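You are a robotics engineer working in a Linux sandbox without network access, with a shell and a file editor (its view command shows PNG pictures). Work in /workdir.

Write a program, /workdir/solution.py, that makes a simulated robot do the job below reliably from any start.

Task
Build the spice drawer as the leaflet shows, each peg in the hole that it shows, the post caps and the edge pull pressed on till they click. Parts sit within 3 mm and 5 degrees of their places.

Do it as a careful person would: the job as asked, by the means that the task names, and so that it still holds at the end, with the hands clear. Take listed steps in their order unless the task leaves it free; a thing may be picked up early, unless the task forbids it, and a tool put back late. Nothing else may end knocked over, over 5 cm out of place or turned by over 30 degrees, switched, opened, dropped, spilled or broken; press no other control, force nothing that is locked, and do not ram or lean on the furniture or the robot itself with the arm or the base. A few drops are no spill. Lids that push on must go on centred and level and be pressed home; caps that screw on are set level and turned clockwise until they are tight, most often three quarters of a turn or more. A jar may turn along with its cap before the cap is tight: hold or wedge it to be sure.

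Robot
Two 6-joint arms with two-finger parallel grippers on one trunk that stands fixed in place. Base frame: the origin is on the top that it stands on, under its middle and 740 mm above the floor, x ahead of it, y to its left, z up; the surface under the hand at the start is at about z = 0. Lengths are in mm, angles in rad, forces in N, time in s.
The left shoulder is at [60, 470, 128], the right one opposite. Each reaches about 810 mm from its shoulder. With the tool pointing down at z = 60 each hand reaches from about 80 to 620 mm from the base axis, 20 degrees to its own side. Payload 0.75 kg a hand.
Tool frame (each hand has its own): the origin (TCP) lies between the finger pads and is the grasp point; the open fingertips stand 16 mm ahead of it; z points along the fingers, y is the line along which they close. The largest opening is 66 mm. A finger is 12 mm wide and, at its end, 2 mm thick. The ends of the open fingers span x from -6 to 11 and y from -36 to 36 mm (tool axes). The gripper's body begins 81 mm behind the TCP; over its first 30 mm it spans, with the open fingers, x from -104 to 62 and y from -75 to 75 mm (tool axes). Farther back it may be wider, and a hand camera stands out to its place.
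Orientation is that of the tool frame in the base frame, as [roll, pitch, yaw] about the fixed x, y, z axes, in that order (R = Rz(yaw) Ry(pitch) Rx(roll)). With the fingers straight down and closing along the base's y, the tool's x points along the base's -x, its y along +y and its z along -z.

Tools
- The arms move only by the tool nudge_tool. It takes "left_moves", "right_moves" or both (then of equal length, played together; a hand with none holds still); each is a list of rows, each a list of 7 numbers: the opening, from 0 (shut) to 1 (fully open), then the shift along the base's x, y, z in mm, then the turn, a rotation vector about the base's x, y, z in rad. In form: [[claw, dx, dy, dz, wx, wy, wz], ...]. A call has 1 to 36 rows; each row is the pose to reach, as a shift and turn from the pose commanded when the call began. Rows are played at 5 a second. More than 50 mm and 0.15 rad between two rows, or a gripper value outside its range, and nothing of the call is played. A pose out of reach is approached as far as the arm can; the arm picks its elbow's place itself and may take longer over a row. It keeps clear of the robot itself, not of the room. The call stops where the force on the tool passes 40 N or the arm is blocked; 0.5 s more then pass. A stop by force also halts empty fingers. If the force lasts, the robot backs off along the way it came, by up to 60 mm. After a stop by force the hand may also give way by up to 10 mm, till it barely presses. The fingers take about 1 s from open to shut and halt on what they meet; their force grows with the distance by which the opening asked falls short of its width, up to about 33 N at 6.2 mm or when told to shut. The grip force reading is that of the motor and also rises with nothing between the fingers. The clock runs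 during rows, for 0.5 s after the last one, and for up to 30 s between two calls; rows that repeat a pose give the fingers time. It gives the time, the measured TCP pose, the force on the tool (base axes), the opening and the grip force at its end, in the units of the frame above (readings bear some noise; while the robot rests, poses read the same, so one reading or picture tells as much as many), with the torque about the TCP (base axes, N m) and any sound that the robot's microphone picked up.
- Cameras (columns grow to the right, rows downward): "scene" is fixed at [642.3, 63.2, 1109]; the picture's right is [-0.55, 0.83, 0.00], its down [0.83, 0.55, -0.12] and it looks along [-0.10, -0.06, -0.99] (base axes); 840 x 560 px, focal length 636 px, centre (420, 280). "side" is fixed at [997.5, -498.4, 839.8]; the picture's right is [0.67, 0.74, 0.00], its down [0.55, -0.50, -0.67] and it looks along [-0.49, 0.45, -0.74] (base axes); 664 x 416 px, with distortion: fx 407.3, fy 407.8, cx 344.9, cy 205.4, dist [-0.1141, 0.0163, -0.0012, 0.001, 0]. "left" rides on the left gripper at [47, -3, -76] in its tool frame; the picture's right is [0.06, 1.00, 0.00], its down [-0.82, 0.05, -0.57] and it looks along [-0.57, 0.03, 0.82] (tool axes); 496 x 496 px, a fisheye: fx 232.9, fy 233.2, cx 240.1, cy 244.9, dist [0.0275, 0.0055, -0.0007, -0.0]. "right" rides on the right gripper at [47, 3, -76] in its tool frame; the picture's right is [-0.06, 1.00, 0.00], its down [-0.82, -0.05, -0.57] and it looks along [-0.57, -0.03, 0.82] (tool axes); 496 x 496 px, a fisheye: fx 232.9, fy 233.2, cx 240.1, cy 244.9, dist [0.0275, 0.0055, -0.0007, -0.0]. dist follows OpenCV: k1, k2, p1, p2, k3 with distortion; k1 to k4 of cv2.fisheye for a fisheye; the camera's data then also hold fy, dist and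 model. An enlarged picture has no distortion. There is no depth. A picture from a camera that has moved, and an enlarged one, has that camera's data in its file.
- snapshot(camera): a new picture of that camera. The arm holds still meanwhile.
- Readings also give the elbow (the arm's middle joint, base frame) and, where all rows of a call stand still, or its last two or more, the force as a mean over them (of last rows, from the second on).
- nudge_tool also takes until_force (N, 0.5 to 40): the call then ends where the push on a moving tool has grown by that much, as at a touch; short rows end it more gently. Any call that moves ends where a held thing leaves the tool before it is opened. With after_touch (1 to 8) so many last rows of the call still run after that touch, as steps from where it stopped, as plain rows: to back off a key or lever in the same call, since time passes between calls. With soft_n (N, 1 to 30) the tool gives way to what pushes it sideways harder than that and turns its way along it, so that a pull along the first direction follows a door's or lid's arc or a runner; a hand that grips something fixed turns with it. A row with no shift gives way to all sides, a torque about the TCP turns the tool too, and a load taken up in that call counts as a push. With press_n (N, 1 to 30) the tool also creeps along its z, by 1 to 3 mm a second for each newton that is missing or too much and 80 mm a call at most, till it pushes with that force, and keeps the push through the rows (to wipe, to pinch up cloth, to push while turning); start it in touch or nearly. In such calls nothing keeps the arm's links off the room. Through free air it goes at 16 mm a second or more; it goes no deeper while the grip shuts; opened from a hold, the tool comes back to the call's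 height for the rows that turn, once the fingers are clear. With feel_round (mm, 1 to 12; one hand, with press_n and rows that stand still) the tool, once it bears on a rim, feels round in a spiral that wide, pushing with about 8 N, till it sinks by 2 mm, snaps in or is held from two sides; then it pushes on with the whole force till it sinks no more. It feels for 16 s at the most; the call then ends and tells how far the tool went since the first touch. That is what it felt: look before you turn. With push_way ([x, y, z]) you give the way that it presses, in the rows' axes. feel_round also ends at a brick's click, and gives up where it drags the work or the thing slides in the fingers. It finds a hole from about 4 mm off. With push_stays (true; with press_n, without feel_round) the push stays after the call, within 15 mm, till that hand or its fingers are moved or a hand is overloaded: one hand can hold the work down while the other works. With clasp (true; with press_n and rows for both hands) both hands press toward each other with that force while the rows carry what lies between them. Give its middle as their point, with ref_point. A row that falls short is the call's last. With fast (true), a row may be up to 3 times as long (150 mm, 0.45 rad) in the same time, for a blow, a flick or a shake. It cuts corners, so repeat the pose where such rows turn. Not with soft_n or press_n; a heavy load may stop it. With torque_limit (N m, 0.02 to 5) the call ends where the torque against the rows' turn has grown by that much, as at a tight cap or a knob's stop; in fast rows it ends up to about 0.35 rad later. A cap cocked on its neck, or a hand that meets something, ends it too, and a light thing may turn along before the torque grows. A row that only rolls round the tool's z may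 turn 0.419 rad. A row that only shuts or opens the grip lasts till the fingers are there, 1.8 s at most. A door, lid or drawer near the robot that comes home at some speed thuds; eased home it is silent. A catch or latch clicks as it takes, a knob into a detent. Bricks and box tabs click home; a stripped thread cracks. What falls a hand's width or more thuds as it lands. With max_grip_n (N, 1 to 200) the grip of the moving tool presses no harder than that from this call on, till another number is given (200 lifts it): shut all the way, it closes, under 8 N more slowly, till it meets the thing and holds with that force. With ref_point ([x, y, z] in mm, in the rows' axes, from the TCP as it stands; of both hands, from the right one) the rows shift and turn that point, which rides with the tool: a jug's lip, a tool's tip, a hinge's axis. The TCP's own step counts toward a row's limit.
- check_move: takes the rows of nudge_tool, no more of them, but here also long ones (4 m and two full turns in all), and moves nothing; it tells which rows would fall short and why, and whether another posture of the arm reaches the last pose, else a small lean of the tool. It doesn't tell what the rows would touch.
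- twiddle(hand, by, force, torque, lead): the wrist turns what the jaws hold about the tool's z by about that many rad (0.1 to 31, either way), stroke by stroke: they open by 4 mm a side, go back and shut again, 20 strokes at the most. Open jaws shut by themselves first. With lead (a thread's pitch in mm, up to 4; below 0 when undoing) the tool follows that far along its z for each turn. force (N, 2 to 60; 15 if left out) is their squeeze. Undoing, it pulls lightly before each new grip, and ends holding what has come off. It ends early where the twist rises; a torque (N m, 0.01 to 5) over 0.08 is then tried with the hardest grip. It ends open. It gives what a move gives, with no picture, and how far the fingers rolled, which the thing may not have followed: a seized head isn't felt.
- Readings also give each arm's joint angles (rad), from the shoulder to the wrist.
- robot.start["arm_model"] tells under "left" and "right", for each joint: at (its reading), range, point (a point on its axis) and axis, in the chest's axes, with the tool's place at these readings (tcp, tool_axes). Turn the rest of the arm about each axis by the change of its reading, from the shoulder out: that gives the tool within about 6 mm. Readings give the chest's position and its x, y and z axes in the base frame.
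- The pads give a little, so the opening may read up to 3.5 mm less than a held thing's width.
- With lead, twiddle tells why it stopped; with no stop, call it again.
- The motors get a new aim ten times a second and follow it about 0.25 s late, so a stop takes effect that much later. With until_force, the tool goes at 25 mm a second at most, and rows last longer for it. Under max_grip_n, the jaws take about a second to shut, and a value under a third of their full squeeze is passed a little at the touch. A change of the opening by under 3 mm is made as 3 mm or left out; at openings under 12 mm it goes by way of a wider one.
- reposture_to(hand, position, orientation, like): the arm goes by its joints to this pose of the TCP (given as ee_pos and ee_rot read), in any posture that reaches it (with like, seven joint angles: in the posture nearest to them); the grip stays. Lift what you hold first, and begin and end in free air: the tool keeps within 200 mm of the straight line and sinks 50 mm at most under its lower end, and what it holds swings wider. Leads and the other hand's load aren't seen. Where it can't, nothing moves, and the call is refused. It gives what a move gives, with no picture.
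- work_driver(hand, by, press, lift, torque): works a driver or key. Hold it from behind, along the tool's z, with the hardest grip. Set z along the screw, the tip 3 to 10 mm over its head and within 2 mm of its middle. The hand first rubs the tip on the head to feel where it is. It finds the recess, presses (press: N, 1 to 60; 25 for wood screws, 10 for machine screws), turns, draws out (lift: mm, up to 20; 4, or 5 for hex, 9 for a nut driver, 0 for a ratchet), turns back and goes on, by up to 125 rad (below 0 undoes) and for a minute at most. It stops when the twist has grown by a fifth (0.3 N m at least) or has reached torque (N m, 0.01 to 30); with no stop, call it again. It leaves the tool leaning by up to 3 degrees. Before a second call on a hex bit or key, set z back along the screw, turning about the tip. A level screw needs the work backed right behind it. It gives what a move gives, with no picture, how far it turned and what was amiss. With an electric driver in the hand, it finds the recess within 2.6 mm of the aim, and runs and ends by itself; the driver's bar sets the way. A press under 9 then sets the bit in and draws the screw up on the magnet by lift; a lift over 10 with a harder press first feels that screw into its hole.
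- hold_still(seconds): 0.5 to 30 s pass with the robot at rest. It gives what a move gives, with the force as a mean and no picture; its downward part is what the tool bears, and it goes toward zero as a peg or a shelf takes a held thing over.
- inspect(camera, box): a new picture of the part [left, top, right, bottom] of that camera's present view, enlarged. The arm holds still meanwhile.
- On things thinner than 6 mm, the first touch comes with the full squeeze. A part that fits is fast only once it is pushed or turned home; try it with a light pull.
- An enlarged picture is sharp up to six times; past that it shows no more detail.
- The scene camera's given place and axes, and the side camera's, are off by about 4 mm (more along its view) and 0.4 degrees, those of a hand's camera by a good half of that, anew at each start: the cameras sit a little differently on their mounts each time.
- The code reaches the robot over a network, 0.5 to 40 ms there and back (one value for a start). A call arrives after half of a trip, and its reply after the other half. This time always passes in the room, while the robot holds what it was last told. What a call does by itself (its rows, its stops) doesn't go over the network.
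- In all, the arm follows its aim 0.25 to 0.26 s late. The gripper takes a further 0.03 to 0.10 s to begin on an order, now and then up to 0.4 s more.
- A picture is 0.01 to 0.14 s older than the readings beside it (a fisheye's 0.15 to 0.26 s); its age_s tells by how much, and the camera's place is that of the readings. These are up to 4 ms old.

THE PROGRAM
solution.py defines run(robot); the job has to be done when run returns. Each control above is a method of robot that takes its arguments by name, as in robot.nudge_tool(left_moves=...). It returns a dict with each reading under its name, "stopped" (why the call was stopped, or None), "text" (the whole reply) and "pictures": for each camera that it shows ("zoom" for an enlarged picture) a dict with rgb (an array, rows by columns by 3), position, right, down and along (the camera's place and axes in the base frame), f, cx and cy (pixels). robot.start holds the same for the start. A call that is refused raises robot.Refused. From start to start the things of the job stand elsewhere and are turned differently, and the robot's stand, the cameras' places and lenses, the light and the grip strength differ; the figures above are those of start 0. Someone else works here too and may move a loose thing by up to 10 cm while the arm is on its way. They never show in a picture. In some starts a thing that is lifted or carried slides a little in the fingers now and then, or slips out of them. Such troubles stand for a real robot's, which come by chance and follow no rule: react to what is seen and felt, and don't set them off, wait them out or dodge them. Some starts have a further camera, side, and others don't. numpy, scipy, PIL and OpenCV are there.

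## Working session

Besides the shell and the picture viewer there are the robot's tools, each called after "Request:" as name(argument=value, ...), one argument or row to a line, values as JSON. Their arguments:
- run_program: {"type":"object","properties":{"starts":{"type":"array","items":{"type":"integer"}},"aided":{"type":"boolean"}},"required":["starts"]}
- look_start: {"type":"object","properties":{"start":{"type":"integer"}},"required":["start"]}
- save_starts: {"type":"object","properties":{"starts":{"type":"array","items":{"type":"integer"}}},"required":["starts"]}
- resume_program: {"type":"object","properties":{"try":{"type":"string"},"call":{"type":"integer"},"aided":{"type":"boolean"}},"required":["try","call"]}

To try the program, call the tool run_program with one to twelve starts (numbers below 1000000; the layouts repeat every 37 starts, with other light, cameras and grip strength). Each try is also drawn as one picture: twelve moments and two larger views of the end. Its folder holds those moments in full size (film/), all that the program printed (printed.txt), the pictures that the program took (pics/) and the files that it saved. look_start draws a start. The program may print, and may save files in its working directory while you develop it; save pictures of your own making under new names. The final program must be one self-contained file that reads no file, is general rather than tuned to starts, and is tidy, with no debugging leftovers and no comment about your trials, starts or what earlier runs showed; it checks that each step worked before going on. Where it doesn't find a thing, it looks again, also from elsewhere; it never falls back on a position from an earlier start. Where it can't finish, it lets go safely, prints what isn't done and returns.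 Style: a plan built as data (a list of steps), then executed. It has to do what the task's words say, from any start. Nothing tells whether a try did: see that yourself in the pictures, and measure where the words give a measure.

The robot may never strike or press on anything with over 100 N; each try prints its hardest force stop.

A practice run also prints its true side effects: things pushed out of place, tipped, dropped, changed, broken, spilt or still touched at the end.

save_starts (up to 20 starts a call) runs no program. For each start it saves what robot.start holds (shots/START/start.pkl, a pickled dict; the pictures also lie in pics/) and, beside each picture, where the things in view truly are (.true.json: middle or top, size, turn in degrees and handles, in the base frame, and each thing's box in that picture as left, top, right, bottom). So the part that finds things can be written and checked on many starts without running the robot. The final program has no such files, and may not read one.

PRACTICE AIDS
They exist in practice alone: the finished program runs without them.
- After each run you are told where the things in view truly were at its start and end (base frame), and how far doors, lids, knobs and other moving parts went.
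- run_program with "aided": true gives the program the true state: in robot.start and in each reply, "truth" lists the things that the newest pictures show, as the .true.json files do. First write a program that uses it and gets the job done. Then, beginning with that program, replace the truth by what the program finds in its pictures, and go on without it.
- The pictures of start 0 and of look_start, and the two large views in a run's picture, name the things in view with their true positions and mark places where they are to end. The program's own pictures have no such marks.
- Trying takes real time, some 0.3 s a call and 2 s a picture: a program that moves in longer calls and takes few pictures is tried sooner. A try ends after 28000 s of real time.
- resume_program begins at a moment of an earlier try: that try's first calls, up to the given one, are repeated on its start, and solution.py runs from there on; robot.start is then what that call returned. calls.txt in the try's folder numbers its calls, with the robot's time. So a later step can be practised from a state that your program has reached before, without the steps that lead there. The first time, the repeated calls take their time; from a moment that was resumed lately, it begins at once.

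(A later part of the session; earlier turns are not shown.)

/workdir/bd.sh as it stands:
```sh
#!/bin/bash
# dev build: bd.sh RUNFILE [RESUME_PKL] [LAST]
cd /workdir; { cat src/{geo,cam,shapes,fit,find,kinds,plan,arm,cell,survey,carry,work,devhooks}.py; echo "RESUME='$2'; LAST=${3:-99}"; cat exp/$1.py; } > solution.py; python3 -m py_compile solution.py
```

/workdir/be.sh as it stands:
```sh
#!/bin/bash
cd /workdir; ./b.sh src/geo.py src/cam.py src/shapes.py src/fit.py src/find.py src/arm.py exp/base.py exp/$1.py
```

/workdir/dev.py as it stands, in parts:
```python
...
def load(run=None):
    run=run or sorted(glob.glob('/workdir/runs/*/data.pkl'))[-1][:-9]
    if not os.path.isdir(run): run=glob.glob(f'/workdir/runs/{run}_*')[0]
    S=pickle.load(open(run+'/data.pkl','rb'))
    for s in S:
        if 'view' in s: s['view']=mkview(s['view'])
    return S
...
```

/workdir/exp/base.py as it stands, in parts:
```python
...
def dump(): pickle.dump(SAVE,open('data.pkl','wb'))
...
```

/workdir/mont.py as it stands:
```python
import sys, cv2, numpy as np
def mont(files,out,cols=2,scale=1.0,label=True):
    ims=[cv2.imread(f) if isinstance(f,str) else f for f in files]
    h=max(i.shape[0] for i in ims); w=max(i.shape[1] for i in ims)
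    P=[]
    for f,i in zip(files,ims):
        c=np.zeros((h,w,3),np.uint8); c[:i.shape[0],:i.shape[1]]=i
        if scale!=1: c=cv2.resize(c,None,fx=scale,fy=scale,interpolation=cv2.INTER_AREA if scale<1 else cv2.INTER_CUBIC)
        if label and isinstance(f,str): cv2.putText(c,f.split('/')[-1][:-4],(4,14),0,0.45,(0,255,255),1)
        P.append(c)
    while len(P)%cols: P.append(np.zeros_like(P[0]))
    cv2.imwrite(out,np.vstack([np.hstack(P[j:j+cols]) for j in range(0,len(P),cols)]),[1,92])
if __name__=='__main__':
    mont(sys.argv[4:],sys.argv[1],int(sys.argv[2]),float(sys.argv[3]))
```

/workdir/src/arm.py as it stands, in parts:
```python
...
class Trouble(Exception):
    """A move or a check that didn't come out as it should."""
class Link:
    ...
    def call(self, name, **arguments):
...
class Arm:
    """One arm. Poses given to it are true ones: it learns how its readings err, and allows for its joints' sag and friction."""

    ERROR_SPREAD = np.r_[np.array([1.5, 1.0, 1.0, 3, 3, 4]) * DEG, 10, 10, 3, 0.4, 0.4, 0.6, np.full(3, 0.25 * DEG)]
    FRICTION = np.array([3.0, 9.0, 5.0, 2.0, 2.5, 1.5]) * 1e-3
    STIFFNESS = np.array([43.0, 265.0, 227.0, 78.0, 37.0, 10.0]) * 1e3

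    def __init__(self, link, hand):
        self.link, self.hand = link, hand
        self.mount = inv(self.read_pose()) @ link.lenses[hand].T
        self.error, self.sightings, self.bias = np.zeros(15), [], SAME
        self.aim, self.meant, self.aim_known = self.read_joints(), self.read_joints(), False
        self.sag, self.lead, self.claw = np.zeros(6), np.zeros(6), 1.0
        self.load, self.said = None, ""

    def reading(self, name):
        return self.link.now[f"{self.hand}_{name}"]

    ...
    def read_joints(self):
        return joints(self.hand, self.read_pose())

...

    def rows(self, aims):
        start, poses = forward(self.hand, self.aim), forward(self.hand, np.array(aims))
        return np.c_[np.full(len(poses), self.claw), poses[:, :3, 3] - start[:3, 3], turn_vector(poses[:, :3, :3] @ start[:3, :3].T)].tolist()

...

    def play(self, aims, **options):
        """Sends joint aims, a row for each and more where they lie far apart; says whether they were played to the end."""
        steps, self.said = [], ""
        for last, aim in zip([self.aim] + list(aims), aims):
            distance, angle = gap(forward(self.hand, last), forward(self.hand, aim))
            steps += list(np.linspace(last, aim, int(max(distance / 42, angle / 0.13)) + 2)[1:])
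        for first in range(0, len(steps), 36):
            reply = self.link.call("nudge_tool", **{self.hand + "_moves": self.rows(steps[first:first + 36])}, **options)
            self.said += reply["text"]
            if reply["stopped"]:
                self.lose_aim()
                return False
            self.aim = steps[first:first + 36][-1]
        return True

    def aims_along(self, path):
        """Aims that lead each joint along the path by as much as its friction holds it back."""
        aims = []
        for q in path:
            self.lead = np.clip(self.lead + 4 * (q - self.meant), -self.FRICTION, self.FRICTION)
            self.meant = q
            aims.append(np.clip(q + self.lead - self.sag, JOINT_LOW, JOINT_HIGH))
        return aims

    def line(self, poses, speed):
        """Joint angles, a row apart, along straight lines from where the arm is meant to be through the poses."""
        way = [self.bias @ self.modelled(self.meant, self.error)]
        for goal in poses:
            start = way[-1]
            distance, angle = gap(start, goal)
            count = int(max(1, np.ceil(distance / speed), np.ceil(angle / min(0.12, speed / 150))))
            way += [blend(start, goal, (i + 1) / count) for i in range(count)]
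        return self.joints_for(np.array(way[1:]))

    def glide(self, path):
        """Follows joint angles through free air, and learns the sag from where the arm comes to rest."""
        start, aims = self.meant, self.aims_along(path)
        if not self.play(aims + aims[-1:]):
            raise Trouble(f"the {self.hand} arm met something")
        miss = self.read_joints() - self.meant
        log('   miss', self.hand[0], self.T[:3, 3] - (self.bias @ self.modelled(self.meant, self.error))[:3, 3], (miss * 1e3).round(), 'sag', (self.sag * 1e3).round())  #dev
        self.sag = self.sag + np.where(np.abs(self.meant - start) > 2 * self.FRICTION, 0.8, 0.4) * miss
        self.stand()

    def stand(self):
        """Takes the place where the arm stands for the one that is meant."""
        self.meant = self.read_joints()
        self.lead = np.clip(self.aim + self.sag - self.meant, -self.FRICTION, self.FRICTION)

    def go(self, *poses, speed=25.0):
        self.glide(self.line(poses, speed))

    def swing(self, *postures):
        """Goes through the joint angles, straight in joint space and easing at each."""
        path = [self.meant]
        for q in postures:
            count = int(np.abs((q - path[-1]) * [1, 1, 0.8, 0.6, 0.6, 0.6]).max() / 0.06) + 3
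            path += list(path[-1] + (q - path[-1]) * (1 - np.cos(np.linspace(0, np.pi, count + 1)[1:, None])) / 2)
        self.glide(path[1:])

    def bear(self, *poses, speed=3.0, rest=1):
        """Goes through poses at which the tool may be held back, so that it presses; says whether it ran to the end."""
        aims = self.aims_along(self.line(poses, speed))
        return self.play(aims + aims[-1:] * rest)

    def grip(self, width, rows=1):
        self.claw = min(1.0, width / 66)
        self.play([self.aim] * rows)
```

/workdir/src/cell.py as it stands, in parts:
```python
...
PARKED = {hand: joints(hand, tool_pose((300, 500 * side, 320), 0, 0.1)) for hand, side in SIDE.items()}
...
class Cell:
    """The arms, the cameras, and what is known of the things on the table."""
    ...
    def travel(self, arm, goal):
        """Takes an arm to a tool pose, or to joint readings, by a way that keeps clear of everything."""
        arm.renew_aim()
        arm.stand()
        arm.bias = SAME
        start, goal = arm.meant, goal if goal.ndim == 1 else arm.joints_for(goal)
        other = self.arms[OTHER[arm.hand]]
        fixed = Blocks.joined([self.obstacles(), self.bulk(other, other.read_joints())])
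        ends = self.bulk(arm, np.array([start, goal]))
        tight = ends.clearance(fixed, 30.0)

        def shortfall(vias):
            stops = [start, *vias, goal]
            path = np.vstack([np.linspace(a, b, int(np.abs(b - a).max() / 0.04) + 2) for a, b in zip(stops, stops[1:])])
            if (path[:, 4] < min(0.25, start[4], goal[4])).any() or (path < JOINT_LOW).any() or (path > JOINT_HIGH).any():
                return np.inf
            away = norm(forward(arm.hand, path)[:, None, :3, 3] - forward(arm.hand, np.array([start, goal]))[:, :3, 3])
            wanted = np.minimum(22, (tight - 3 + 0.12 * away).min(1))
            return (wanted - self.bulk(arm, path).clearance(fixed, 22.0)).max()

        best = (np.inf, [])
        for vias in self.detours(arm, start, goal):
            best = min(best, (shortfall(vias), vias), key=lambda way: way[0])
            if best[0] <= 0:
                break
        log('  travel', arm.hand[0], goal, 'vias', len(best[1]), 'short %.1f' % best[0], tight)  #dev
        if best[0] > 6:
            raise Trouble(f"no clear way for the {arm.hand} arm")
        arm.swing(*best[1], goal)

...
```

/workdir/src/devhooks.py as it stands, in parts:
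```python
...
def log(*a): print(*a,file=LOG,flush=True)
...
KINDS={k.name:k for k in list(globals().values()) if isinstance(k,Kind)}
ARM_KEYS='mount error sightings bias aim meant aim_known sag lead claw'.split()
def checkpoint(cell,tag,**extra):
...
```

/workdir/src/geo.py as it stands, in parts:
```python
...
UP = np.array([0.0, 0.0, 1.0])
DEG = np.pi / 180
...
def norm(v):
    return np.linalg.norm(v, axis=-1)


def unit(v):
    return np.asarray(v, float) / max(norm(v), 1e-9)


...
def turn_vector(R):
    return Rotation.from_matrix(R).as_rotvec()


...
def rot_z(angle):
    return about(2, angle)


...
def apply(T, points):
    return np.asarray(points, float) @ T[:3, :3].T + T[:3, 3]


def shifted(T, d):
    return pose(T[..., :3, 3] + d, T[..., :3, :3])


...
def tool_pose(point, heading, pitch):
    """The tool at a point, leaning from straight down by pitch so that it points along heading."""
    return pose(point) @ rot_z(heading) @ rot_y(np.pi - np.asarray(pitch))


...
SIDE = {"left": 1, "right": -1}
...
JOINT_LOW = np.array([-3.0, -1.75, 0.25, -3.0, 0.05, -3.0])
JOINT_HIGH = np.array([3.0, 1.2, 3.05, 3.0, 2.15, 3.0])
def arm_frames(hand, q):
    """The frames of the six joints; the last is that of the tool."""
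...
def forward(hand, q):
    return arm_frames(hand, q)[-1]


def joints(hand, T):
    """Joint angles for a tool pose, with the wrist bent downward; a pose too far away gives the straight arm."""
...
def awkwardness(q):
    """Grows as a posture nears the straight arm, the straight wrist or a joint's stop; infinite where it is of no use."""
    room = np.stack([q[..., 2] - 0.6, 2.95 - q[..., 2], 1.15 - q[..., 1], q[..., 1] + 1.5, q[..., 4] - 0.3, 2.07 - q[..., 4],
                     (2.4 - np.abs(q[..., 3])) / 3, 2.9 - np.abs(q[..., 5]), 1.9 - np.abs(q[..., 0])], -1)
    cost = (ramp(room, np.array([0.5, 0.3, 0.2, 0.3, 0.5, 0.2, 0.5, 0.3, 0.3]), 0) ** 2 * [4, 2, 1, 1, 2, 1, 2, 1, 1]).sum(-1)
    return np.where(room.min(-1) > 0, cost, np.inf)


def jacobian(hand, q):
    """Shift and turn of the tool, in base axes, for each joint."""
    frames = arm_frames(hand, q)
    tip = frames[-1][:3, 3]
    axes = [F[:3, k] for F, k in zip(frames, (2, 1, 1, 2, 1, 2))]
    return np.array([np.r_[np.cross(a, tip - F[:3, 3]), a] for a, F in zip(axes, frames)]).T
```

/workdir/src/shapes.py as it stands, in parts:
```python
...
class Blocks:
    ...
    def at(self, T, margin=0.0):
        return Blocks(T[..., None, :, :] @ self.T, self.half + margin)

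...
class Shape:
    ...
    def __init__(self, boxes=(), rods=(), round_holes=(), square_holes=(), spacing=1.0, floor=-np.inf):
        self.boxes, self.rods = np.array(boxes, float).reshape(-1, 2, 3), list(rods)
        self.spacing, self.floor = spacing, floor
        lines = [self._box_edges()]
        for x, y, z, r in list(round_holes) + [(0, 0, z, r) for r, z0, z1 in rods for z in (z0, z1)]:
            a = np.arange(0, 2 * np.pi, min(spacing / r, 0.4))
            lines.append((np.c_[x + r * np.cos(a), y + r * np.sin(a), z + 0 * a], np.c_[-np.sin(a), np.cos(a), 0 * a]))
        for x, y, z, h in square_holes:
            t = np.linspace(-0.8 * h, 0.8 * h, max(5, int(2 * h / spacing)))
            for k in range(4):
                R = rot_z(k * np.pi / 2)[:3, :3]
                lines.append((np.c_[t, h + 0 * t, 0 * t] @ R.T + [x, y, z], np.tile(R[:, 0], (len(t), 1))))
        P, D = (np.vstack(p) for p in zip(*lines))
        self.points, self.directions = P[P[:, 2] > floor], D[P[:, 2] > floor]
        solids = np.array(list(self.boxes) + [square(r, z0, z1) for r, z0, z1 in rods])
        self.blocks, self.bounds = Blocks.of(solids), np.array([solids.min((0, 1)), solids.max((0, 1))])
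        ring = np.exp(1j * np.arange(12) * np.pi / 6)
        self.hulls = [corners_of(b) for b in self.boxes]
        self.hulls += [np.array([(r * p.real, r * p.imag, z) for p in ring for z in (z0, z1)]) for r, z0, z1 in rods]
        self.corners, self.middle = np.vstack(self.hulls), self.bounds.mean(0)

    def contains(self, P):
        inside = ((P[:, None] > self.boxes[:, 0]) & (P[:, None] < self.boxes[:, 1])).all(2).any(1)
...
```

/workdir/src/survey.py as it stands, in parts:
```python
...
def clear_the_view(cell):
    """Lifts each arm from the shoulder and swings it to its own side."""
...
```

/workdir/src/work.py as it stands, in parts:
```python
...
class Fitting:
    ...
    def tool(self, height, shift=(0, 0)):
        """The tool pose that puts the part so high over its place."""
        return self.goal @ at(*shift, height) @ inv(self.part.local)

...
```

```bash
cd /workdir && cat > /tmp/f.py <<'EOF'
from dev import *
W,H=310,170
im=np.full((H*6,W*4,3),255,np.uint8)
for k,(run,col) in enumerate((('021_start0',(255,0,0)),('021_start5',(0,0,255)))):
  for c,(hand,a0,rec) in enumerate(pickle.load(open(f'runs/{run}/f.pkl','rb'))):
    A=np.array([r[0]-a0 for r in rec])*1e3; R=np.array([r[1]-r[0] for r in rec])*1e3
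    for j in range(6):
        o=np.array([c*W+W//2,j*H+H//2]); m=np.median(R[:,j]) 
        pts=np.c_[A[:,j]*5,-(R[:,j]-m)*4]+o
        cv2.polylines(im,[pts.astype(np.int32)],False,col,1)
        for p in pts: cv2.circle(im,tuple(int(x) for x in p),2,col,-1)
        for g in (-10,0,10): cv2.line(im,(c*W+10,o[1]+4*g),(c*W+W-10,o[1]+4*g),(200,200,200),1)
        cv2.putText(im,'%s q%d m%.0f'%(hand[0],j+1,m),(c*W+5+k*150,j*H+15),0,.45,col,1)
cv2.imwrite('v/a.png',im)
EOF
./py /tmp/f.py
```

```text
(no output)
```

View /workdir/v/a.png

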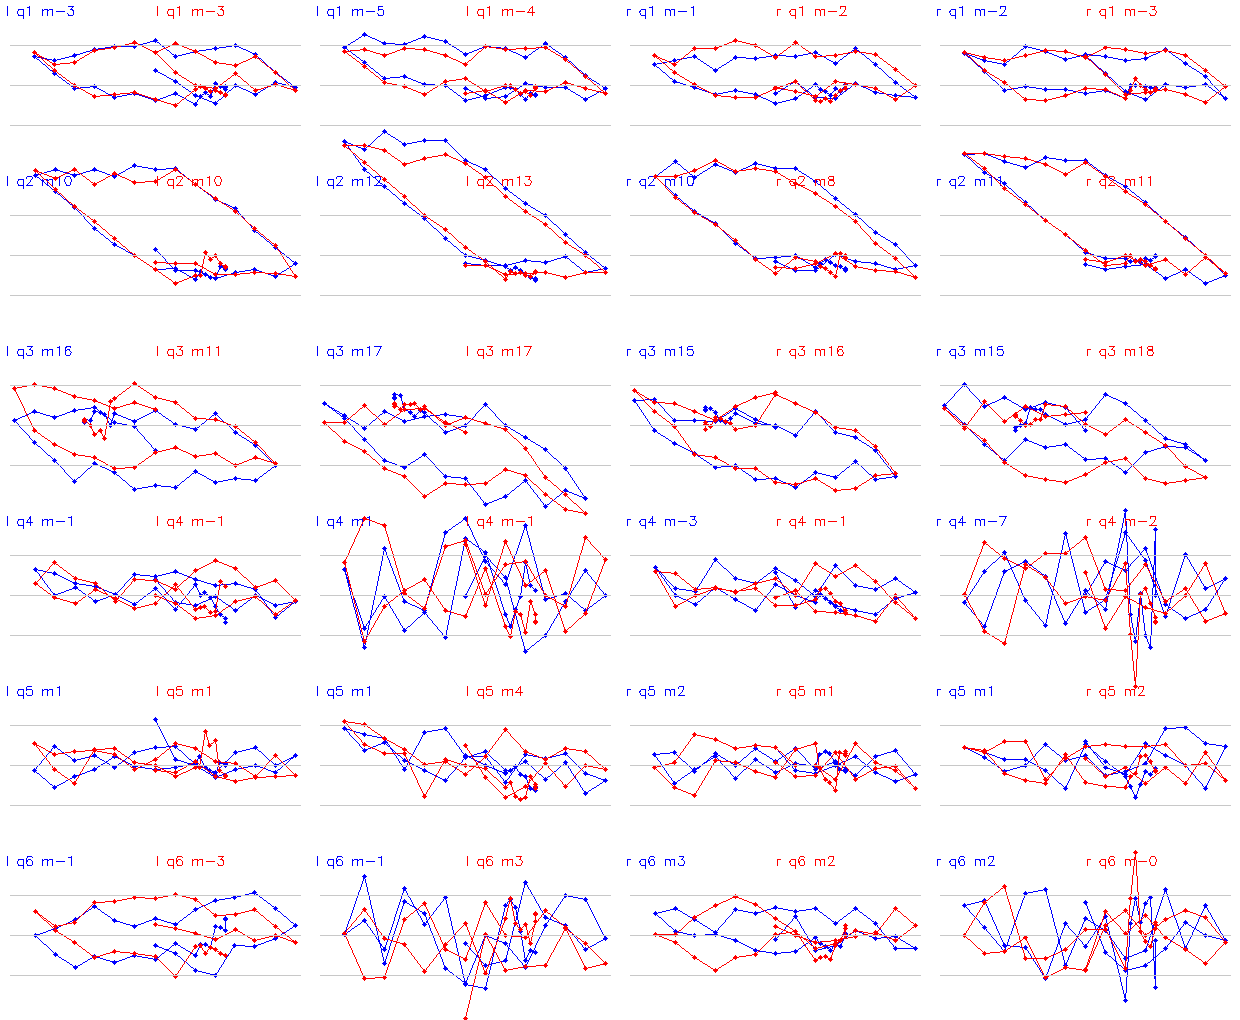

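```bash
cd /workdir && cat > /tmp/f2.py <<'EOF'
from dev import *
np.set_printoptions(precision=1)
hand,a0,rec=pickle.load(open('runs/021_start0/f.pkl','rb'))[1]
print(a0)
for a,r,j in rec:
    j=j[[0,1,3,4,5,6]]
    print(((a-a0)*1e3)[0].round(), (r-rec[0][1])*1e3, (j-rec[0][2][[0,1,3,4,5,6]])*1e3, forward(hand,r)[:3,3]-forward(hand,rec[0][1])[:3,3])
print((rec[0][2][[0,1,3,4,5,6]]-rec[0][1])*1e3)
EOF
./py /tmp/f2.py
```

```text
[-0.7  0.4  1.3 -0.4  0.4  0.5]
0.0 [0. 0. 0. 0. 0. 0.] [0. 0. 0. 0. 0. 0.] [0. 0. 0.]
4.0 [ 1.5  3.5 -3.3 14.4  1.5 -1.5] [ -1.   2.   0. -14.   0.   0.] [ 1.7  1.  -1.4]
8.0 [ 6.   7.6 -7.8 12.9  3.3  3.9] [ -5.   7.  -9. -17.   4.   0.] [ 4.2  2.3 -2.2]
12.0 [ 13.1  12.8 -13.   -1.7  10.4  27.4] [-12.  12. -11.   0.   9. -24.] [ 6.8  4.1 -3.8]
16.0 [ 16.1  16.4 -14.7   6.4  10.   22.5] [-15.  15. -12.  -7.   9. -21.] [ 8.9  5.6 -5.5]
20.0 [ 20.3  21.7 -22.9  18.8  18.   24.5] [-19.  21. -21. -24.  18. -19.] [11.6  7.3 -6.7]
24.0 [ 21.3  21.8 -23.6  30.5  14.5  22.5] [-21.  21. -21. -26.  14. -28.] [13.1  8.3 -6.3]
28.0 [ 28.   26.7 -24.6  28.4  21.5  29.4] [-26.  26. -23. -30.  19. -28.] [ 15.4  11.2 -10. ]
24.0 [ 27.3  26.8 -24.2  20.5  19.4  35. ] [-28.  26. -23. -17.  19. -38.] [15.  10.4 -9.7]
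20.0 [ 27.8  27.3 -25.5  20.7  20.4  32.1] [-28.  26. -23. -19.  19. -33.] [15.3 10.5 -9.6]
16.0 [ 27.2  28.1 -26.7  15.3  15.   20.6] [-26.  26. -23. -19.  12. -17.] [15.7  9.6 -8.6]
12.0 [ 19.6  27.1 -24.5  29.7  12.1   6.1] [-19.  26. -23. -26.  12. -10.] [13.   7.1 -8.9]
8.0 [ 17.9  26.7 -17.4  11.2   1.1   8. ] [-17.  26. -18. -14.   2.  -5.] [11.9  5.8 -9.7]
4.0 [ 14.4  27.5 -18.9  12.7   3.7   6.2] [-14.  26. -18. -16.   4.  -2.] [ 10.3   4.1 -10. ]
0.0 [  8.5  25.7 -15.4  19.6  -0.3  -9.9] [ -8.  26. -16. -16.   0.   5.] [  7.9   2.1 -10. ]
-4.0 [  7.8  26.8 -17.9  12.    2.5 -10.1] [ -7.  26. -16. -16.   0.  14.] [ 7.3  1.1 -9.8]
-8.0 [  4.9  22.8 -11.8 -11.5  -2.5  -0.5] [-5. 22. -9. 14. -3. -3.] [ 4.7 -0.8 -8.6]
-12.0 [ -1.   17.8  -3.8 -13.3 -15.5  -1.4] [  2.  17.  -4.  10. -14.   5.] [ 2.4 -2.7 -7. ]
-16.0 [ -4.7  17.   -6.3  -3.8 -11.8 -20.9] [  7.  15.  -4.   2. -14.  25.] [ 0.9 -4.1 -6.2]
-20.0 [ -6.5   8.6   1.7 -32.6 -14.9  -3.3] [  7.   7.   5.  30. -17.   7.] [-2.1 -5.2 -3.2]
-24.0 [-13.7   6.5   3.6 -17.2 -17.4 -21.6] [ 16.   5.   5.  12. -19.  26.] [-4.8 -7.4 -2.7]
-20.0 [-13.6   3.6   7.2 -27.8 -18.9 -14.1] [ 16.   3.   9.  19. -19.  23.] [-5.6 -7.4 -2. ]
-16.0 [-13.5   3.2   8.  -16.  -12.9 -17.5] [ 16.   3.   9.  12. -14.  23.] [-6.  -6.5 -3.3]
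-12.0 [ -9.    3.1   7.  -20.5 -13.5   1.7] [ 11.   2.   9.  17. -14.   2.] [-3.9 -4.8 -2.6]
-8.0 [ -7.1   3.4   6.  -12.  -11.8  -3.3] [  9.   2.   9.  12. -14.   4.] [-2.8 -3.6 -2.8]
-4.0 [ -3.2   2.4   7.2 -14.3 -10.3   7.5] [  4.   2.   7.  17.  -8. -10.] [-1.5 -1.7 -2.9]
0.0 [ -3.    2.2  -1.9  14.6  -0.6 -10.3] [  4.   2.  -2. -14.   0.   9.] [-0.3 -0.9 -0.8]
4.0 [ 2.1  4.8 -7.8 15.1  5.  -7.2] [ -1.   3.  -7. -16.   5.   7.] [ 2.2  0.8 -0.7]
8.0 [ 8.1  7.3 -6.9  3.6  4.3 17.5] [ -7.   7.  -7.  -9.   5. -12.] [ 4.5  2.9 -2.3]
9.0 [ 9.3  7.4 -7.3  1.6  5.  20. ] [ -8.   7.  -7.  -5.   7. -17.] [ 4.9  3.3 -2.2]
10.0 [ 9.6  9.1 -9.8  6.8  7.1 19.1] [ -8.   7.  -7. -12.   7. -14.] [ 5.4  3.4 -2.6]
11.0 [ 9.3  9.3 -9.8 11.1  6.  14. ] [ -8.   9.  -9. -12.   7. -14.] [ 5.6  3.5 -2.7]
12.0 [  9.1   9.5 -10.2  20.6   6.5   7.8] [ -8.   9.  -9. -17.   7. -12.] [ 5.9  3.9 -3. ]
13.0 [11.7  9.6 -7.7 15.9  4.6 11.3] [-12.  10.  -9. -16.   7. -10.] [ 6.8  5.1 -3.8]
14.0 [12.2  9.8 -8.3 15.5  5.2 11.8] [-12.  10.  -9. -16.   7. -10.] [ 7.   5.2 -3.7]
14.0 [12.3 10.  -9.  15.6  5.7 11.7] [-12.  10. -11. -16.   7. -12.] [ 7.1  5.2 -3.6]
14.0 [12.4 10.3 -9.4 15.5  5.9 11.9] [-12.  10. -11. -16.   7. -12.] [ 7.2  5.2 -3.6]
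[1463.     0.8   -1.3  782.1    0.9 -907.1]
```

```bash
cd /workdir && cat > exp/f2.py <<'EOF'

def run(robot):
    out=[]
    try:
        cell=Cell(robot); clear_the_view(cell); R=np.random.default_rng(int(abs(robot.start['left_ee_pos'][0])*10))
        for hand,side in SIDE.items():
            arm=cell.arms[hand]; play=arm.play; arm.FRICTION=np.array([5,11,7.5,2,1.5,3.5])*1e-3
            def spy(aims,**o):
                before=arm.read_joints(); a0=arm.aim.copy(); r=play(aims,**o); out.append((hand,tag,before,np.array([a0]+list(aims)),arm.read_joints(),np.array(arm.reading('wrist_force')))); return r
            arm.play=spy
            for k in range(22):
                while True:
                    T=tool_pose((R.uniform(340,640),side*R.uniform(-100,420),R.uniform(230,300)),side*R.uniform(-1.6,0.6),R.uniform(0,1.2))@rot_z(R.uniform(-2.5,2.5))
                    if awkwardness(joints(hand,T))<1.5: break
                tag='swing'; arm.swing(joints(hand,T))
                for size,speed in ((30,12),(15,5),(5,2),(2,2)):
                    tag='go%d'%size; arm.go(shifted(arm.T,size*unit(R.normal(size=3))),speed=speed)
            tag='swing'; arm.swing(PARKED[hand])
    except Exception: log(traceback.format_exc())
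    pickle.dump(out,open('f.pkl','wb'))
EOF
./bd.sh f2
```

```text
(no output)
```

Request:
run_program(
  starts=[0,5,13],
)

```text
start 0: the program ran to its end; ended at 505 s after 235 calls; force stops 0; side effects: none; picture: runs/022_start0/film.png
truly, at the start (base frame, mm): drawer bottom middle [489.0, -21.0, 11.0], turned 89.0 degrees; corner post middle [401.0, 197.0, 52.0], turned 91.0 degrees; corner post middle [401.0, 251.0, 52.0], turned 91.0 degrees; corner post middle [401.0, 305.0, 52.0], turned 91.0 degrees; corner post middle [400.0, 359.0, 52.0], turned 91.0 degrees; jar peg middle [304.0, 250.0, 34.0], turned 107.0 degrees; jar peg middle [471.0, 251.0, 41.0], turned 90.0 degrees; jar peg middle [471.0, 305.0, 41.0], turned 90.0 degrees; jar peg middle [619.0, 429.0, 34.0], turned -92.0 degrees; short divider middle [625.0, -410.0, 36.0], turned 90.0 degrees; short divider middle [625.0, -260.0, 36.0], turned 90.0 degrees; long divider middle [572.0, -335.0, 36.0], turned 90.0 degrees; plain side panel middle [525.0, -335.0, 44.0], turned 90.0 degrees; ribbed side panel middle [477.0, -335.0, 44.0], turned 90.0 degrees; back panel middle [427.0, -335.0, 44.0], turned 90.0 degrees; oak front panel middle [372.0, -335.0, 44.0], turned 90.0 degrees
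truly, at the end (base frame, mm): drawer bottom middle [489.0, -21.0, 11.0], turned 89.0 degrees; corner post middle [401.0, 197.0, 52.0], turned 91.0 degrees; corner post middle [401.0, 251.0, 52.0], turned 91.0 degrees; corner post middle [401.0, 305.0, 52.0], turned 91.0 degrees; corner post middle [400.0, 359.0, 52.0], turned 91.0 degrees; jar peg middle [304.0, 250.0, 34.0], turned 107.0 degrees; jar peg middle [471.0, 251.0, 41.0], turned 90.0 degrees; jar peg middle [471.0, 305.0, 41.0], turned 90.0 degrees; jar peg middle [619.0, 429.0, 34.0], turned -92.0 degrees; short divider middle [625.0, -410.0, 36.0], turned 90.0 degrees; short divider middle [625.0, -260.0, 36.0], turned 90.0 degrees; long divider middle [572.0, -335.0, 36.0], turned 90.0 degrees; plain side panel middle [525.0, -335.0, 44.0], turned 90.0 degrees; ribbed side panel middle [477.0, -335.0, 44.0], turned 90.0 degrees; back panel middle [427.0, -335.0, 44.0], turned 90.0 degrees; oak front panel middle [372.0, -335.0, 44.0], turned 90.0 degrees

start 5: the program ran to its end; ended at 368 s after 167 calls; force stops 0; side effects: none; picture: runs/022_start5/film.png
truly, at the start (base frame, mm): drawer bottom middle [499.0, -16.0, 11.0], turned 93.0 degrees; corner post middle [409.0, 199.0, 52.0], turned 91.0 degrees; corner post middle [408.0, 253.0, 52.0], turned 91.0 degrees; corner post middle [408.0, 307.0, 52.0], turned 91.0 degrees; corner post middle [407.0, 361.0, 52.0], turned 91.0 degrees; jar peg middle [671.0, -71.0, 34.0], turned -95.0 degrees; jar peg middle [478.0, 254.0, 41.0], turned 91.0 degrees; jar peg middle [478.0, 308.0, 41.0], turned 91.0 degrees; jar peg middle [360.0, 448.0, 34.0], turned -54.0 degrees; short divider middle [625.0, -410.0,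 36.0], turned 90.0 degrees; short divider middle [625.0, -260.0, 36.0], turned 90.0 degrees; long divider middle [572.0, -335.0, 36.0], turned 90.0 degrees; plain side panel middle [525.0, -335.0, 44.0], turned 90.0 degrees; ribbed side panel middle [477.0, -335.0, 44.0], turned 90.0 degrees; back panel middle [427.0, -335.0, 44.0], turned 90.0 degrees; oak front panel middle [372.0, -335.0, 44.0], turned 90.0 degrees
truly, at the end (base frame, mm): drawer bottom middle [499.0, -16.0, 11.0], turned 93.0 degrees; corner post middle [409.0, 199.0, 52.0], turned 91.0 degrees; corner post middle [408.0, 253.0, 52.0], turned 91.0 degrees; corner post middle [408.0, 307.0, 52.0], turned 91.0 degrees; corner post middle [407.0, 361.0, 52.0], turned 91.0 degrees; jar peg middle [671.0, -71.0, 34.0], turned -95.0 degrees; jar peg middle [478.0, 254.0, 41.0], turned 91.0 degrees; jar peg middle [478.0, 308.0, 41.0], turned 91.0 degrees; jar peg middle [360.0, 448.0, 34.0], turned -54.0 degrees; short divider middle [625.0, -410.0, 36.0], turned 90.0 degrees; short divider middle [625.0, -260.0, 36.0], turned 90.0 degrees; long divider middle [572.0, -335.0, 36.0], turned 90.0 degrees; plain side panel middle [525.0, -335.0, 44.0], turned 90.0 degrees; ribbed side panel middle [477.0, -335.0, 44.0], turned 90.0 degrees; back panel middle [427.0, -335.0, 44.0], turned 90.0 degrees; oak front panel middle [372.0, -335.0, 44.0], turned 90.0 degrees

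start 13: the program ran to its end; ended at 546 s after 240 calls; force stops 0; side effects: none; picture: runs/022_start13/film.png
truly, at the start (base frame, mm): drawer bottom middle [481.0, -38.0, 11.0], turned 88.0 degrees; corner post middle [410.0, 194.0, 52.0], turned 90.0 degrees; corner post middle [410.0, 248.0, 52.0], turned 90.0 degrees; corner post middle [410.0, 302.0, 52.0], turned 90.0 degrees; corner post middle [410.0, 356.0, 52.0], turned 90.0 degrees; jar peg middle [509.0, 443.0, 34.0], turned 10.0 degrees; jar peg middle [480.0, 248.0, 41.0], turned 90.0 degrees; jar peg middle [480.0, 302.0, 41.0], turned 90.0 degrees; jar peg middle [224.0, 252.0, 34.0], turned -85.0 degrees; short divider middle [625.0, -410.0, 36.0], turned 90.0 degrees; short divider middle [625.0, -260.0, 36.0], turned 90.0 degrees; long divider middle [572.0, -335.0, 36.0], turned 90.0 degrees; plain side panel middle [525.0, -335.0, 44.0], turned 90.0 degrees; ribbed side panel middle [477.0, -335.0, 44.0], turned 90.0 degrees; back panel middle [427.0, -335.0, 44.0], turned 90.0 degrees; oak front panel middle [287.0, -327.0, 41.0], turned 166.0 degrees
truly, at the end (base frame, mm): drawer bottom middle [481.0, -38.0, 11.0], turned 88.0 degrees; corner post middle [410.0, 194.0, 52.0], turned 90.0 degrees; corner post middle [410.0, 248.0, 52.0], turned 90.0 degrees; corner post middle [410.0, 302.0, 52.0], turned 90.0 degrees; corner post middle [410.0, 356.0, 52.0], turned 90.0 degrees; jar peg middle [509.0, 443.0, 34.0], turned 10.0 degrees; jar peg middle [480.0, 248.0, 41.0], turned 90.0 degrees; jar peg middle [480.0, 302.0, 41.0], turned 90.0 degrees; jar peg middle [224.0, 252.0, 34.0], turned -85.0 degrees; short divider middle [625.0, -410.0,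 36.0], turned 90.0 degrees; short divider middle [625.0, -260.0, 36.0], turned 90.0 degrees; long divider middle [572.0, -335.0, 36.0], turned 90.0 degrees; plain side panel middle [525.0, -335.0, 44.0], turned 90.0 degrees; ribbed side panel middle [477.0, -335.0, 44.0], turned 90.0 degrees; back panel middle [427.0, -335.0, 44.0], turned 90.0 degrees; oak front panel middle [287.0, -327.0, 41.0], turned 166.0 degrees
```

```bash
cd /workdir && grep -v "miss" runs/022_start5/log.txt | tail -5 | cut -c1-400; cat > /tmp/f3.py <<'EOF'
from dev import *
from scipy.optimize import least_squares
np.set_printoptions(precision=2)
D=[]
for s in (0,5,13):
    for d in pickle.load(open(f'runs/022_start{s}/f.pkl','rb')): D.append((s,)+d)
def levers(hand,q):
    F=arm_frames(hand,q); out=np.zeros(q.shape[:-1]+(6,3))
    pts=[F[2][...,:3,3],F[3][...,:3,3],(F[5]@at(0,0,-130))[...,:3,3]]
    for j,(A,k) in enumerate(zip(F,(2,1,1,2,1,2))):
        for i,p in enumerate(pts):
            if (i==0 and j>1) or (i==1 and j>2): continue
            out[...,j,i]=-np.cross(A[...,:3,k],p-A[...,:3,3])[...,2]/300
    return out
L=[levers(d[1],d[4][-1]) for d in D]
def sim(j,p,tags=None):
    out=[]
    for d,l in zip(D,L):
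        s,hand,tag,before,aims,after,F=d
        t=l[j]@p[:3]; f=p[4]+p[5]*abs(t); sag=t+p[3]
        if tag=='swing': f=f*p[6]; 
        x=before[j]*1e3
        for a in aims[1:,j]*1e3: x=min(max(x,a+sag-f),a+sag+f)
        out.append(after[j]*1e3-x)
    return np.array(out)
tags=np.array([d[2] for d in D]); grp=np.array(['%d%s'%(d[0],d[1][0]) for d in D]); E=[]
for j in range(6):
    r=least_squares(lambda p:np.r_[sim(j,p),0.01*p[:3],0.05*p[5],(p[6]-1)*.1],[5.*(j==1),5.*(j in(1,2)),5.*(j in(1,2)),0,[5,8,6,2,1.5,3][j],0.1,1],loss='soft_l1',f_scale=3)
    e=sim(j,r.x); E.append(e); print(j+1,r.x,{t:round(float(np.median(np.abs(e[tags==t]))*1.48),1) for t in np.unique(tags).tolist()},[round(float(np.median(e[grp==g])),1) for g in np.unique(grp)])
E=np.array(E).T*1e-3
X=np.array([jacobian(d[1],d[5])@e for d,e in zip(D,E)]); X[:,3:]/=DEG
for t in np.unique(tags): print(t,np.median(np.abs(X[tags==t]),0)*1.48,np.percentile(np.abs(X[tags==t]),95,0))
EOF
./py /tmp/f3.py
```

```text
    ~~~~~~~~~~^^^^^^^^^^
  File "solution.py", line 1195, in glide
    raise Trouble(f"the {self.hand} arm met something")
<run_path>.Trouble: the right arm met something

1 [0.   0.   0.   0.35 5.11 0.   1.05] {'go15': 2.1, 'go2': 1.8, 'go30': 2.3, 'go5': 1.5, 'swing': 1.7} [0.2, 0.1, 0.1, 0.2, -0.2, -0.7]
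2 [-12.64  18.09  11.21 -18.46  -6.22   0.49   0.94] {'go15': 2.4, 'go2': 1.3, 'go30': 3.0, 'go5': 1.9, 'swing': 2.4} [-0.4, -0.5, 0.6, 0.7, 0.1, 0.5]
3 [ 0.    0.26  8.94  0.15 11.26 -0.32  0.89] {'go15': 4.1, 'go2': 2.8, 'go30': 4.5, 'go5': 4.4, 'swing': 3.5} [1.0, 1.1, -0.9, -1.5, 0.7, -0.7]
4 [ 0.    0.   38.12  0.26  0.61  0.25  1.32] {'go15': 3.5, 'go2': 2.7, 'go30': 3.2, 'go5': 2.6, 'swing': 2.9} [0.0, -0.6, 0.7, -0.0, 0.3, 1.1]
5 [ 0.    0.   29.44 -0.06  2.02 -0.19  0.53] {'go15': 4.8, 'go2': 3.5, 'go30': 4.4, 'go5': 3.7, 'swing': 3.5} [-1.0, -0.9, 0.3, 1.4, 0.4, 0.7]
6 [0.   0.   0.   0.27 3.93 0.   1.61] {'go15': 4.4, 'go2': 3.3, 'go30': 4.5, 'go5': 4.2, 'swing': 3.8} [0.6, 1.4, -0.5, -0.4, -0.6, -0.7]
go15 [0.65 0.58 0.68 0.12 0.16 0.12] [1.18 1.35 1.51 0.25 0.33 0.25]
go2 [0.56 0.58 0.73 0.12 0.13 0.14] [1.32 1.15 2.01 0.26 0.36 0.26]
go30 [0.69 0.84 0.64 0.14 0.16 0.16] [1.21 1.55 1.61 0.26 0.27 0.27]
go5 [0.52 0.51 0.66 0.12 0.16 0.15] [1.03 1.28 2.54 0.24 0.36 0.25]
swing [0.62 0.79 0.78 0.16 0.15 0.16] [1.21 1.36 1.89 0.33 0.28 0.36]
```

```bash
cd /workdir && grep '!' runs/022_start*/log.txt | cut -c1-500; cat >> /tmp/f3.py <<'EOF'
print()
for j,free in ((1,[0,1,2,4,5]),(1,[2,4,5]),(1,[2,3,4]),(1,[2,3,4,5]),(1,[1,2,3,4,5]),(2,[2,4]),(2,[2,3,4]),(3,[2,4]),(4,[2,4]),(0,[4]),(5,[4])):
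    def full(x): p=np.array([0,0,0,0,0,0,1.]); p[free]=x; return p
    r=least_squares(lambda x:sim(j,full(x)),np.array([1,1,10,0,[5,8,6,2,1.5,3][j],0.1])[free],loss='soft_l1',f_scale=3)
    e=sim(j,full(r.x)); print(j+1,full(r.x),np.median(np.abs(e))*1.48,np.percentile(np.abs(e),95))
EOF
./py /tmp/f3.py | tail -11
```

```text
runs/022_start5/log.txt:   ! 167 nudge_tool ["right joints allow a turn about the tool's z of: [3.316, -2.793]", 'stops so far: 1', 'stopped in row 19 (right hand): the arm was blocked; the commanded pose is now the measured one']
2 [ 6.21 -1.99 12.45  0.    2.7   0.49  1.  ] 2.4639336624168893 5.745160507241053
2 [ 0.    0.   11.86  0.   -0.18  0.65  1.  ] 2.6855462925917903 6.515796689219314
2 [ 0.    0.   15.99 -6.28 10.18  0.    1.  ] 3.1734735969257803 7.523060625996322
2 [ 0.    0.   16.67 -6.6  -0.52  0.49  1.  ] 2.5149762486852887 5.571547734124977
2 [ 0.    4.39 12.4  -6.26 -0.26  0.48  1.  ] 2.425433257441505 5.721786333285081
3 [0.   0.   9.34 0.   7.82 0.   1.  ] 4.03641211994458 11.167226398054481
3 [0.   0.   8.54 0.88 7.81 0.   1.  ] 4.010973205796181 11.090470816097195
4 [ 0.    0.   39.56  0.    1.48  0.    1.  ] 3.1786839685242714 8.386636682535709
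5 [ 0.    0.   28.59  0.    1.41  0.    1.  ] 4.01369612301437 8.503401157886856
1 [0.   0.   0.   0.   5.18 0.   1.  ] 1.9393301890233443 4.608534558296128
6 [0.   0.   0.   0.   4.48 0.   1.  ] 4.209171405705092 9.291481797968231
```

```bash
cd /workdir && python3 - <<'EOF'
import re
s=open('src/arm.py').read()
s=s.replace('''    FRICTION = np.array([3.0, 9.0, 5.0, 2.0, 2.5, 1.5]) * 1e-3
    STIFFNESS = np.array([43.0, 265.0, 227.0, 78.0, 37.0, 10.0]) * 1e3
''','''    # In mrad: a joint's sag and friction, as a constant and for each metre of the hand's lever about it.
    SAG = np.array([[0, -6.6, 0, 0, 0, 0], [0, 55.6, 31.1, 132, 95, 0]])
    FRICTION = np.array([[5.2, 0, 7.8, 1.5, 1.4, 4.2], [0, 26.5, 0, 0, 0, 0]])
    STIFFNESS = np.array([43.0, 265.0, 227.0, 78.0, 37.0, 10.0]) * 1e3
''')
s=s.replace('''        self.sag, self.lead, self.claw = np.zeros(6), np.zeros(6), 1.0
''','''        self.trim, self.lead, self.push, self.claw = np.zeros(6), np.zeros(6), np.zeros(6), 1.0
''')
a=s.index('    def rows(self, aims):'); b=s.index('    def play(self')
s=s[:a]+'''    def levers(self, q, force, point):
        """The torque in each joint of a force at a point of the tool."""
        return np.r_[force, np.cross(forward(self.hand, q)[:3, :3] @ point, force)] @ jacobian(self.hand, q)

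    def slack(self, q):
        """How far weight pulls each joint past its aim, and how far friction lets it stand off from there."""
        lever = self.levers(q, -UP, (0, 0, -130)) / 1000
        sag = (self.SAG[0] + self.SAG[1] * lever) / 1000 + self.trim
        if self.load:
            shape = self.load.kind.shape
            sag += self.levers(q, -UP * shape.weight, apply(self.load.local, shape.middle)) / self.STIFFNESS
        return sag, (self.FRICTION[0] + self.FRICTION[1] * np.abs(lever)) / 1000

    def rows(self, aims):
        start, poses = forward(self.hand, self.aim), forward(self.hand, np.array(aims))
        return np.c_[np.full(len(poses), self.claw), poses[:, :3, 3] - start[:3, 3], turn_vector(poses[:, :3, :3] @ start[:3, :3].T)].tolist()

    def lose_aim(self):
        """After a stop the robot takes the place where the arm stands for its aim."""
        self.aim, self.aim_known = self.read_joints(), False
        self.stand()

    def renew_aim(self):
        """In free air, gives the arm an aim that is known again."""
        if not self.aim_known:
            aim = self.read_joints() - self.slack(self.read_joints())[0]
            T = forward(self.hand, aim)
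            self.link.call("reposture_to", hand=self.hand, position=T[:3, 3].tolist(),
                           orientation=Rotation.from_matrix(T[:3, :3]).as_euler("xyz").tolist())
            self.aim, self.aim_known = aim, True
            self.stand()

'''+s[b:]
a=s.index('    def aims_along(self'); b=s.index('    def line(self')
s=s[:a]+'''    def aims_along(self, path, push=0.0):
        """Aims that lead each joint along the path by as much as friction holds it back, and by push, eased in."""
        aims, before = [], self.push
        for i, q in enumerate(path):
            sag, friction = self.slack(q)
            self.push = before + (push - before) * min(1, (i + 1) / min(4, len(path)))
            self.lead = np.clip(self.lead + 4 * (q - self.meant), -friction, friction)
            self.meant = q
            aims.append(np.clip(q + self.lead + self.push - sag, JOINT_LOW, JOINT_HIGH))
        return aims

'''+s[b:]
a=s.index('    def glide(self'); b=s.index('    def go(self')
s=s[:a]+'''    def glide(self, path):
        """Follows joint angles through free air, and trims the sag by where the arm comes to rest."""
        aims = self.aims_along(path)
        if not self.play(aims + aims[-1:]):
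            raise Trouble(f"the {self.hand} arm met something")
        miss = self.read_joints() - self.meant
        missed(self, miss)  #dev
        self.trim = 0.9 * self.trim + 0.2 * np.clip(miss, -0.01, 0.01)
        self.stand()

    def stand(self):
        """Takes the place where the arm stands for the one that is meant."""
        self.meant = self.read_joints()
        sag, friction = self.slack(self.meant)
        self.lead = np.clip(self.aim - self.push + sag - self.meant, -friction, friction)

'''+s[b:]
a=s.index('    def bear(self'); b=s.index('    def grip(self')
s=s[:a]+'''    def bear(self, poses, force, point, speed=3.0):
        """Goes through poses with a point of the tool pressing down by a force; says whether it ran to the end."""
        path = list(self.line(poses, speed))
        return self.play(self.aims_along(path + path[-1:] * max(1, 4 - len(path)), self.levers(path[-1], -UP * force, point) / self.STIFFNESS))

    def stiffness(self, point):
        """The force at a point of the tool for each mm that it gives upward."""
        return 1 / (self.levers(self.meant, UP, point) ** 2 / self.STIFFNESS).sum()

    def relax(self):
        """Takes the strain off the arm where it stands."""
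        self.stand()
        self.lead = np.zeros(6)
        self.play(self.aims_along([self.meant] * 3))

'''+s[b:]
open('src/arm.py','w').write(s)

s=open('src/shapes.py').read()
s=s.replace('''        self.corners, self.middle = np.vstack(self.hulls), self.bounds.mean(0)
''','''        self.corners, self.middle = np.vstack(self.hulls), self.bounds.mean(0)
        self.weight = 7e-6 * np.prod(2 * self.blocks.half, 1).sum()
''',1)
open('src/shapes.py','w').write(s)

s=open('src/devhooks.py').read()
s=s.replace("ARM_KEYS='mount error sightings bias aim meant aim_known sag lead claw'.split()","ARM_KEYS='mount error sightings bias aim meant aim_known trim push lead claw'.split()")
s+='''MISSES=[]
def missed(arm,miss):
    d=(jacobian(arm.hand,arm.meant)@miss)[:3]; MISSES.append((arm.hand,arm.load.kind.name if arm.load else '',arm.meant,miss,arm.trim,d))
    if norm(d)>3.5: log('   miss',arm.hand[0],d,(miss*1e3).round())
'''
open('src/devhooks.py','w').write(s)
s=open('src/cell.py').read()
s=s.replace("""        log('  travel', arm.hand[0], goal, 'vias', len(best[1]), 'short %.1f' % best[0], tight)  #dev
""","""        if best[0] > 0: log('  travel', arm.hand[0], goal, 'vias', len(best[1]), 'short %.1f' % best[0], tight)  #dev
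""")
open('src/cell.py','w').write(s)
EOF
grep -n "sag\b" src/*.py | grep -v "^src/arm" ; cat src/cam.py | grep -n "def \|class "; cat src/find.py | sed -n 1,75p
```

```text
5:class View:
8:    def __init__(self, picture):
18:    def project(self, X):
37:    def rays(self, uv):
49:    def inside(self, uv, margin=0):
56:    def smooth(self, sigma):
63:    def tint(self):
70:    def on_level(self, camera, uv, z):
75:    def box_round(self, camera, points, most=6.0):
84:def sample(image, uv):
93:def plan_view(view, camera, frame, xs, ys, z=0.0):


# ---------------------------------------------------------------- finding things in a whole picture

def likeness(tint, colour):
    """How much each pixel, with its tint taken against that of the drawer bottom, looks like a colour."""
    red, blue, light = tint[..., 0], tint[..., 1], tint[..., 2]
    shade = np.minimum(light, 0)
    if colour == "green":
        return ramp(-red, 0.3, 0.5)
    if colour == "oak":
        return ramp(red + 0.09 * shade, 0.02, 0.07) * ramp(light, -1.3, -0.9)
    if colour in ("yellow", "brass"):
        return ramp(0.13 * shade - blue, *((0.08, 0.16) if colour == "yellow" else (0.25, 0.4)))
    plain = ramp(blue - red, 0.15, 0.3) * ramp(red, -0.4, -0.3)
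    return plain * (ramp(-light, 0.7, 1.0) if colour == "black" else ramp(light, -1.3, -0.9))


def wood_tint(view, camera, board):
    P = [(x, y, 0) for x in range(-90, 91, 10) for y in range(-110, 111, 10)]
    uv = view.project(apply(inv(camera) @ board, P))
    return np.median(sample(view.tint, uv[view.inside(uv)]), 0)


def paint(canvas, view, camera, shape, T, origin=(0, 0), value=1):
    for hull in shape.hulls:
        X = apply(inv(camera) @ T, hull)
        if X[:, 2].min() > 1:
            uv = np.clip(view.project(X) - origin, -2e4, 2e4)
            cv2.fillConvexPoly(canvas, np.round(cv2.convexHull(uv.astype(np.float32)) * 16).astype(np.int32), value, shift=4)
    return canvas


def spot(view, camera, like, shape, stances, keep=6, step=110.0, level=lambda place: 0.0):
    """The poses, best first, at which the shape's silhouette covers what looks like it and its surroundings don't."""
    margin = max(view.width, view.height)
    like = np.pad(like.astype(np.float32) - 0.3, margin)
    found, back = [], inv(camera)
    for seed in [np.array([x, y, 0.0]) for x in np.arange(150, 760, step) for y in np.arange(-605, 610, step)]:
        X = apply(back, seed + apply(stances[0], shape.middle) * UP)
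        if X[2] < 40 or not view.inside(view.project(X), -20):
            continue
        scale = view.f / np.linalg.norm(X)
        reach, rim = int(0.65 * step * scale) + 2, int(4 * scale) + 2
        for stance in stances:
            T = shifted(stance, seed - apply(stance, shape.middle) * [1, 1, 0])
            uv = view.project(apply(back @ T, shape.corners))
            low, high = np.floor(uv.min(0)).astype(int) - rim - 1, np.ceil(uv.max(0)).astype(int) + rim + 2
            a, b = low - reach + margin, high + reach + margin
            if a.min() < 0 or b[0] > like.shape[1] or b[1] > like.shape[0]:
                continue
            window = like[a[1]:b[1], a[0]:b[0]]
            inner = paint(np.zeros((high - low)[::-1], np.uint8), view, camera, shape, T, low)
            if (window > 0.2).sum() < 0.25 * inner.sum():
                continue
            outer = cv2.dilate(inner, np.ones((2 * rim + 1,) * 2, np.uint8)) - inner
            match = cv2.matchTemplate(window, (inner / max(inner.sum(), 1) - outer / max(outer.sum(), 1)).astype(np.float32), cv2.TM_CCORR)
            _, score, _, peak = cv2.minMaxLoc(match)
            middle = apply(T, shape.middle)
            pixel = view.project(apply(back, middle)) + peak - reach
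            floor = level(view.on_level(camera, pixel, middle[2]))
            found.append((score, shifted(T, view.on_level(camera, pixel, middle[2] + floor) - middle)))
    chosen = []
    for score, T in sorted(found, key=lambda f: -f[0]):
        if all(np.abs(apply(T, shape.corners) - apply(other, shape.corners)).max() > 25 for _, other in chosen):
            chosen.append((score, T))
            if len(chosen) == keep:
                break
    return chosen


def turned(rests, degrees):
    return [rot_z(a * DEG) @ rest for rest in rests for a in degrees]
```

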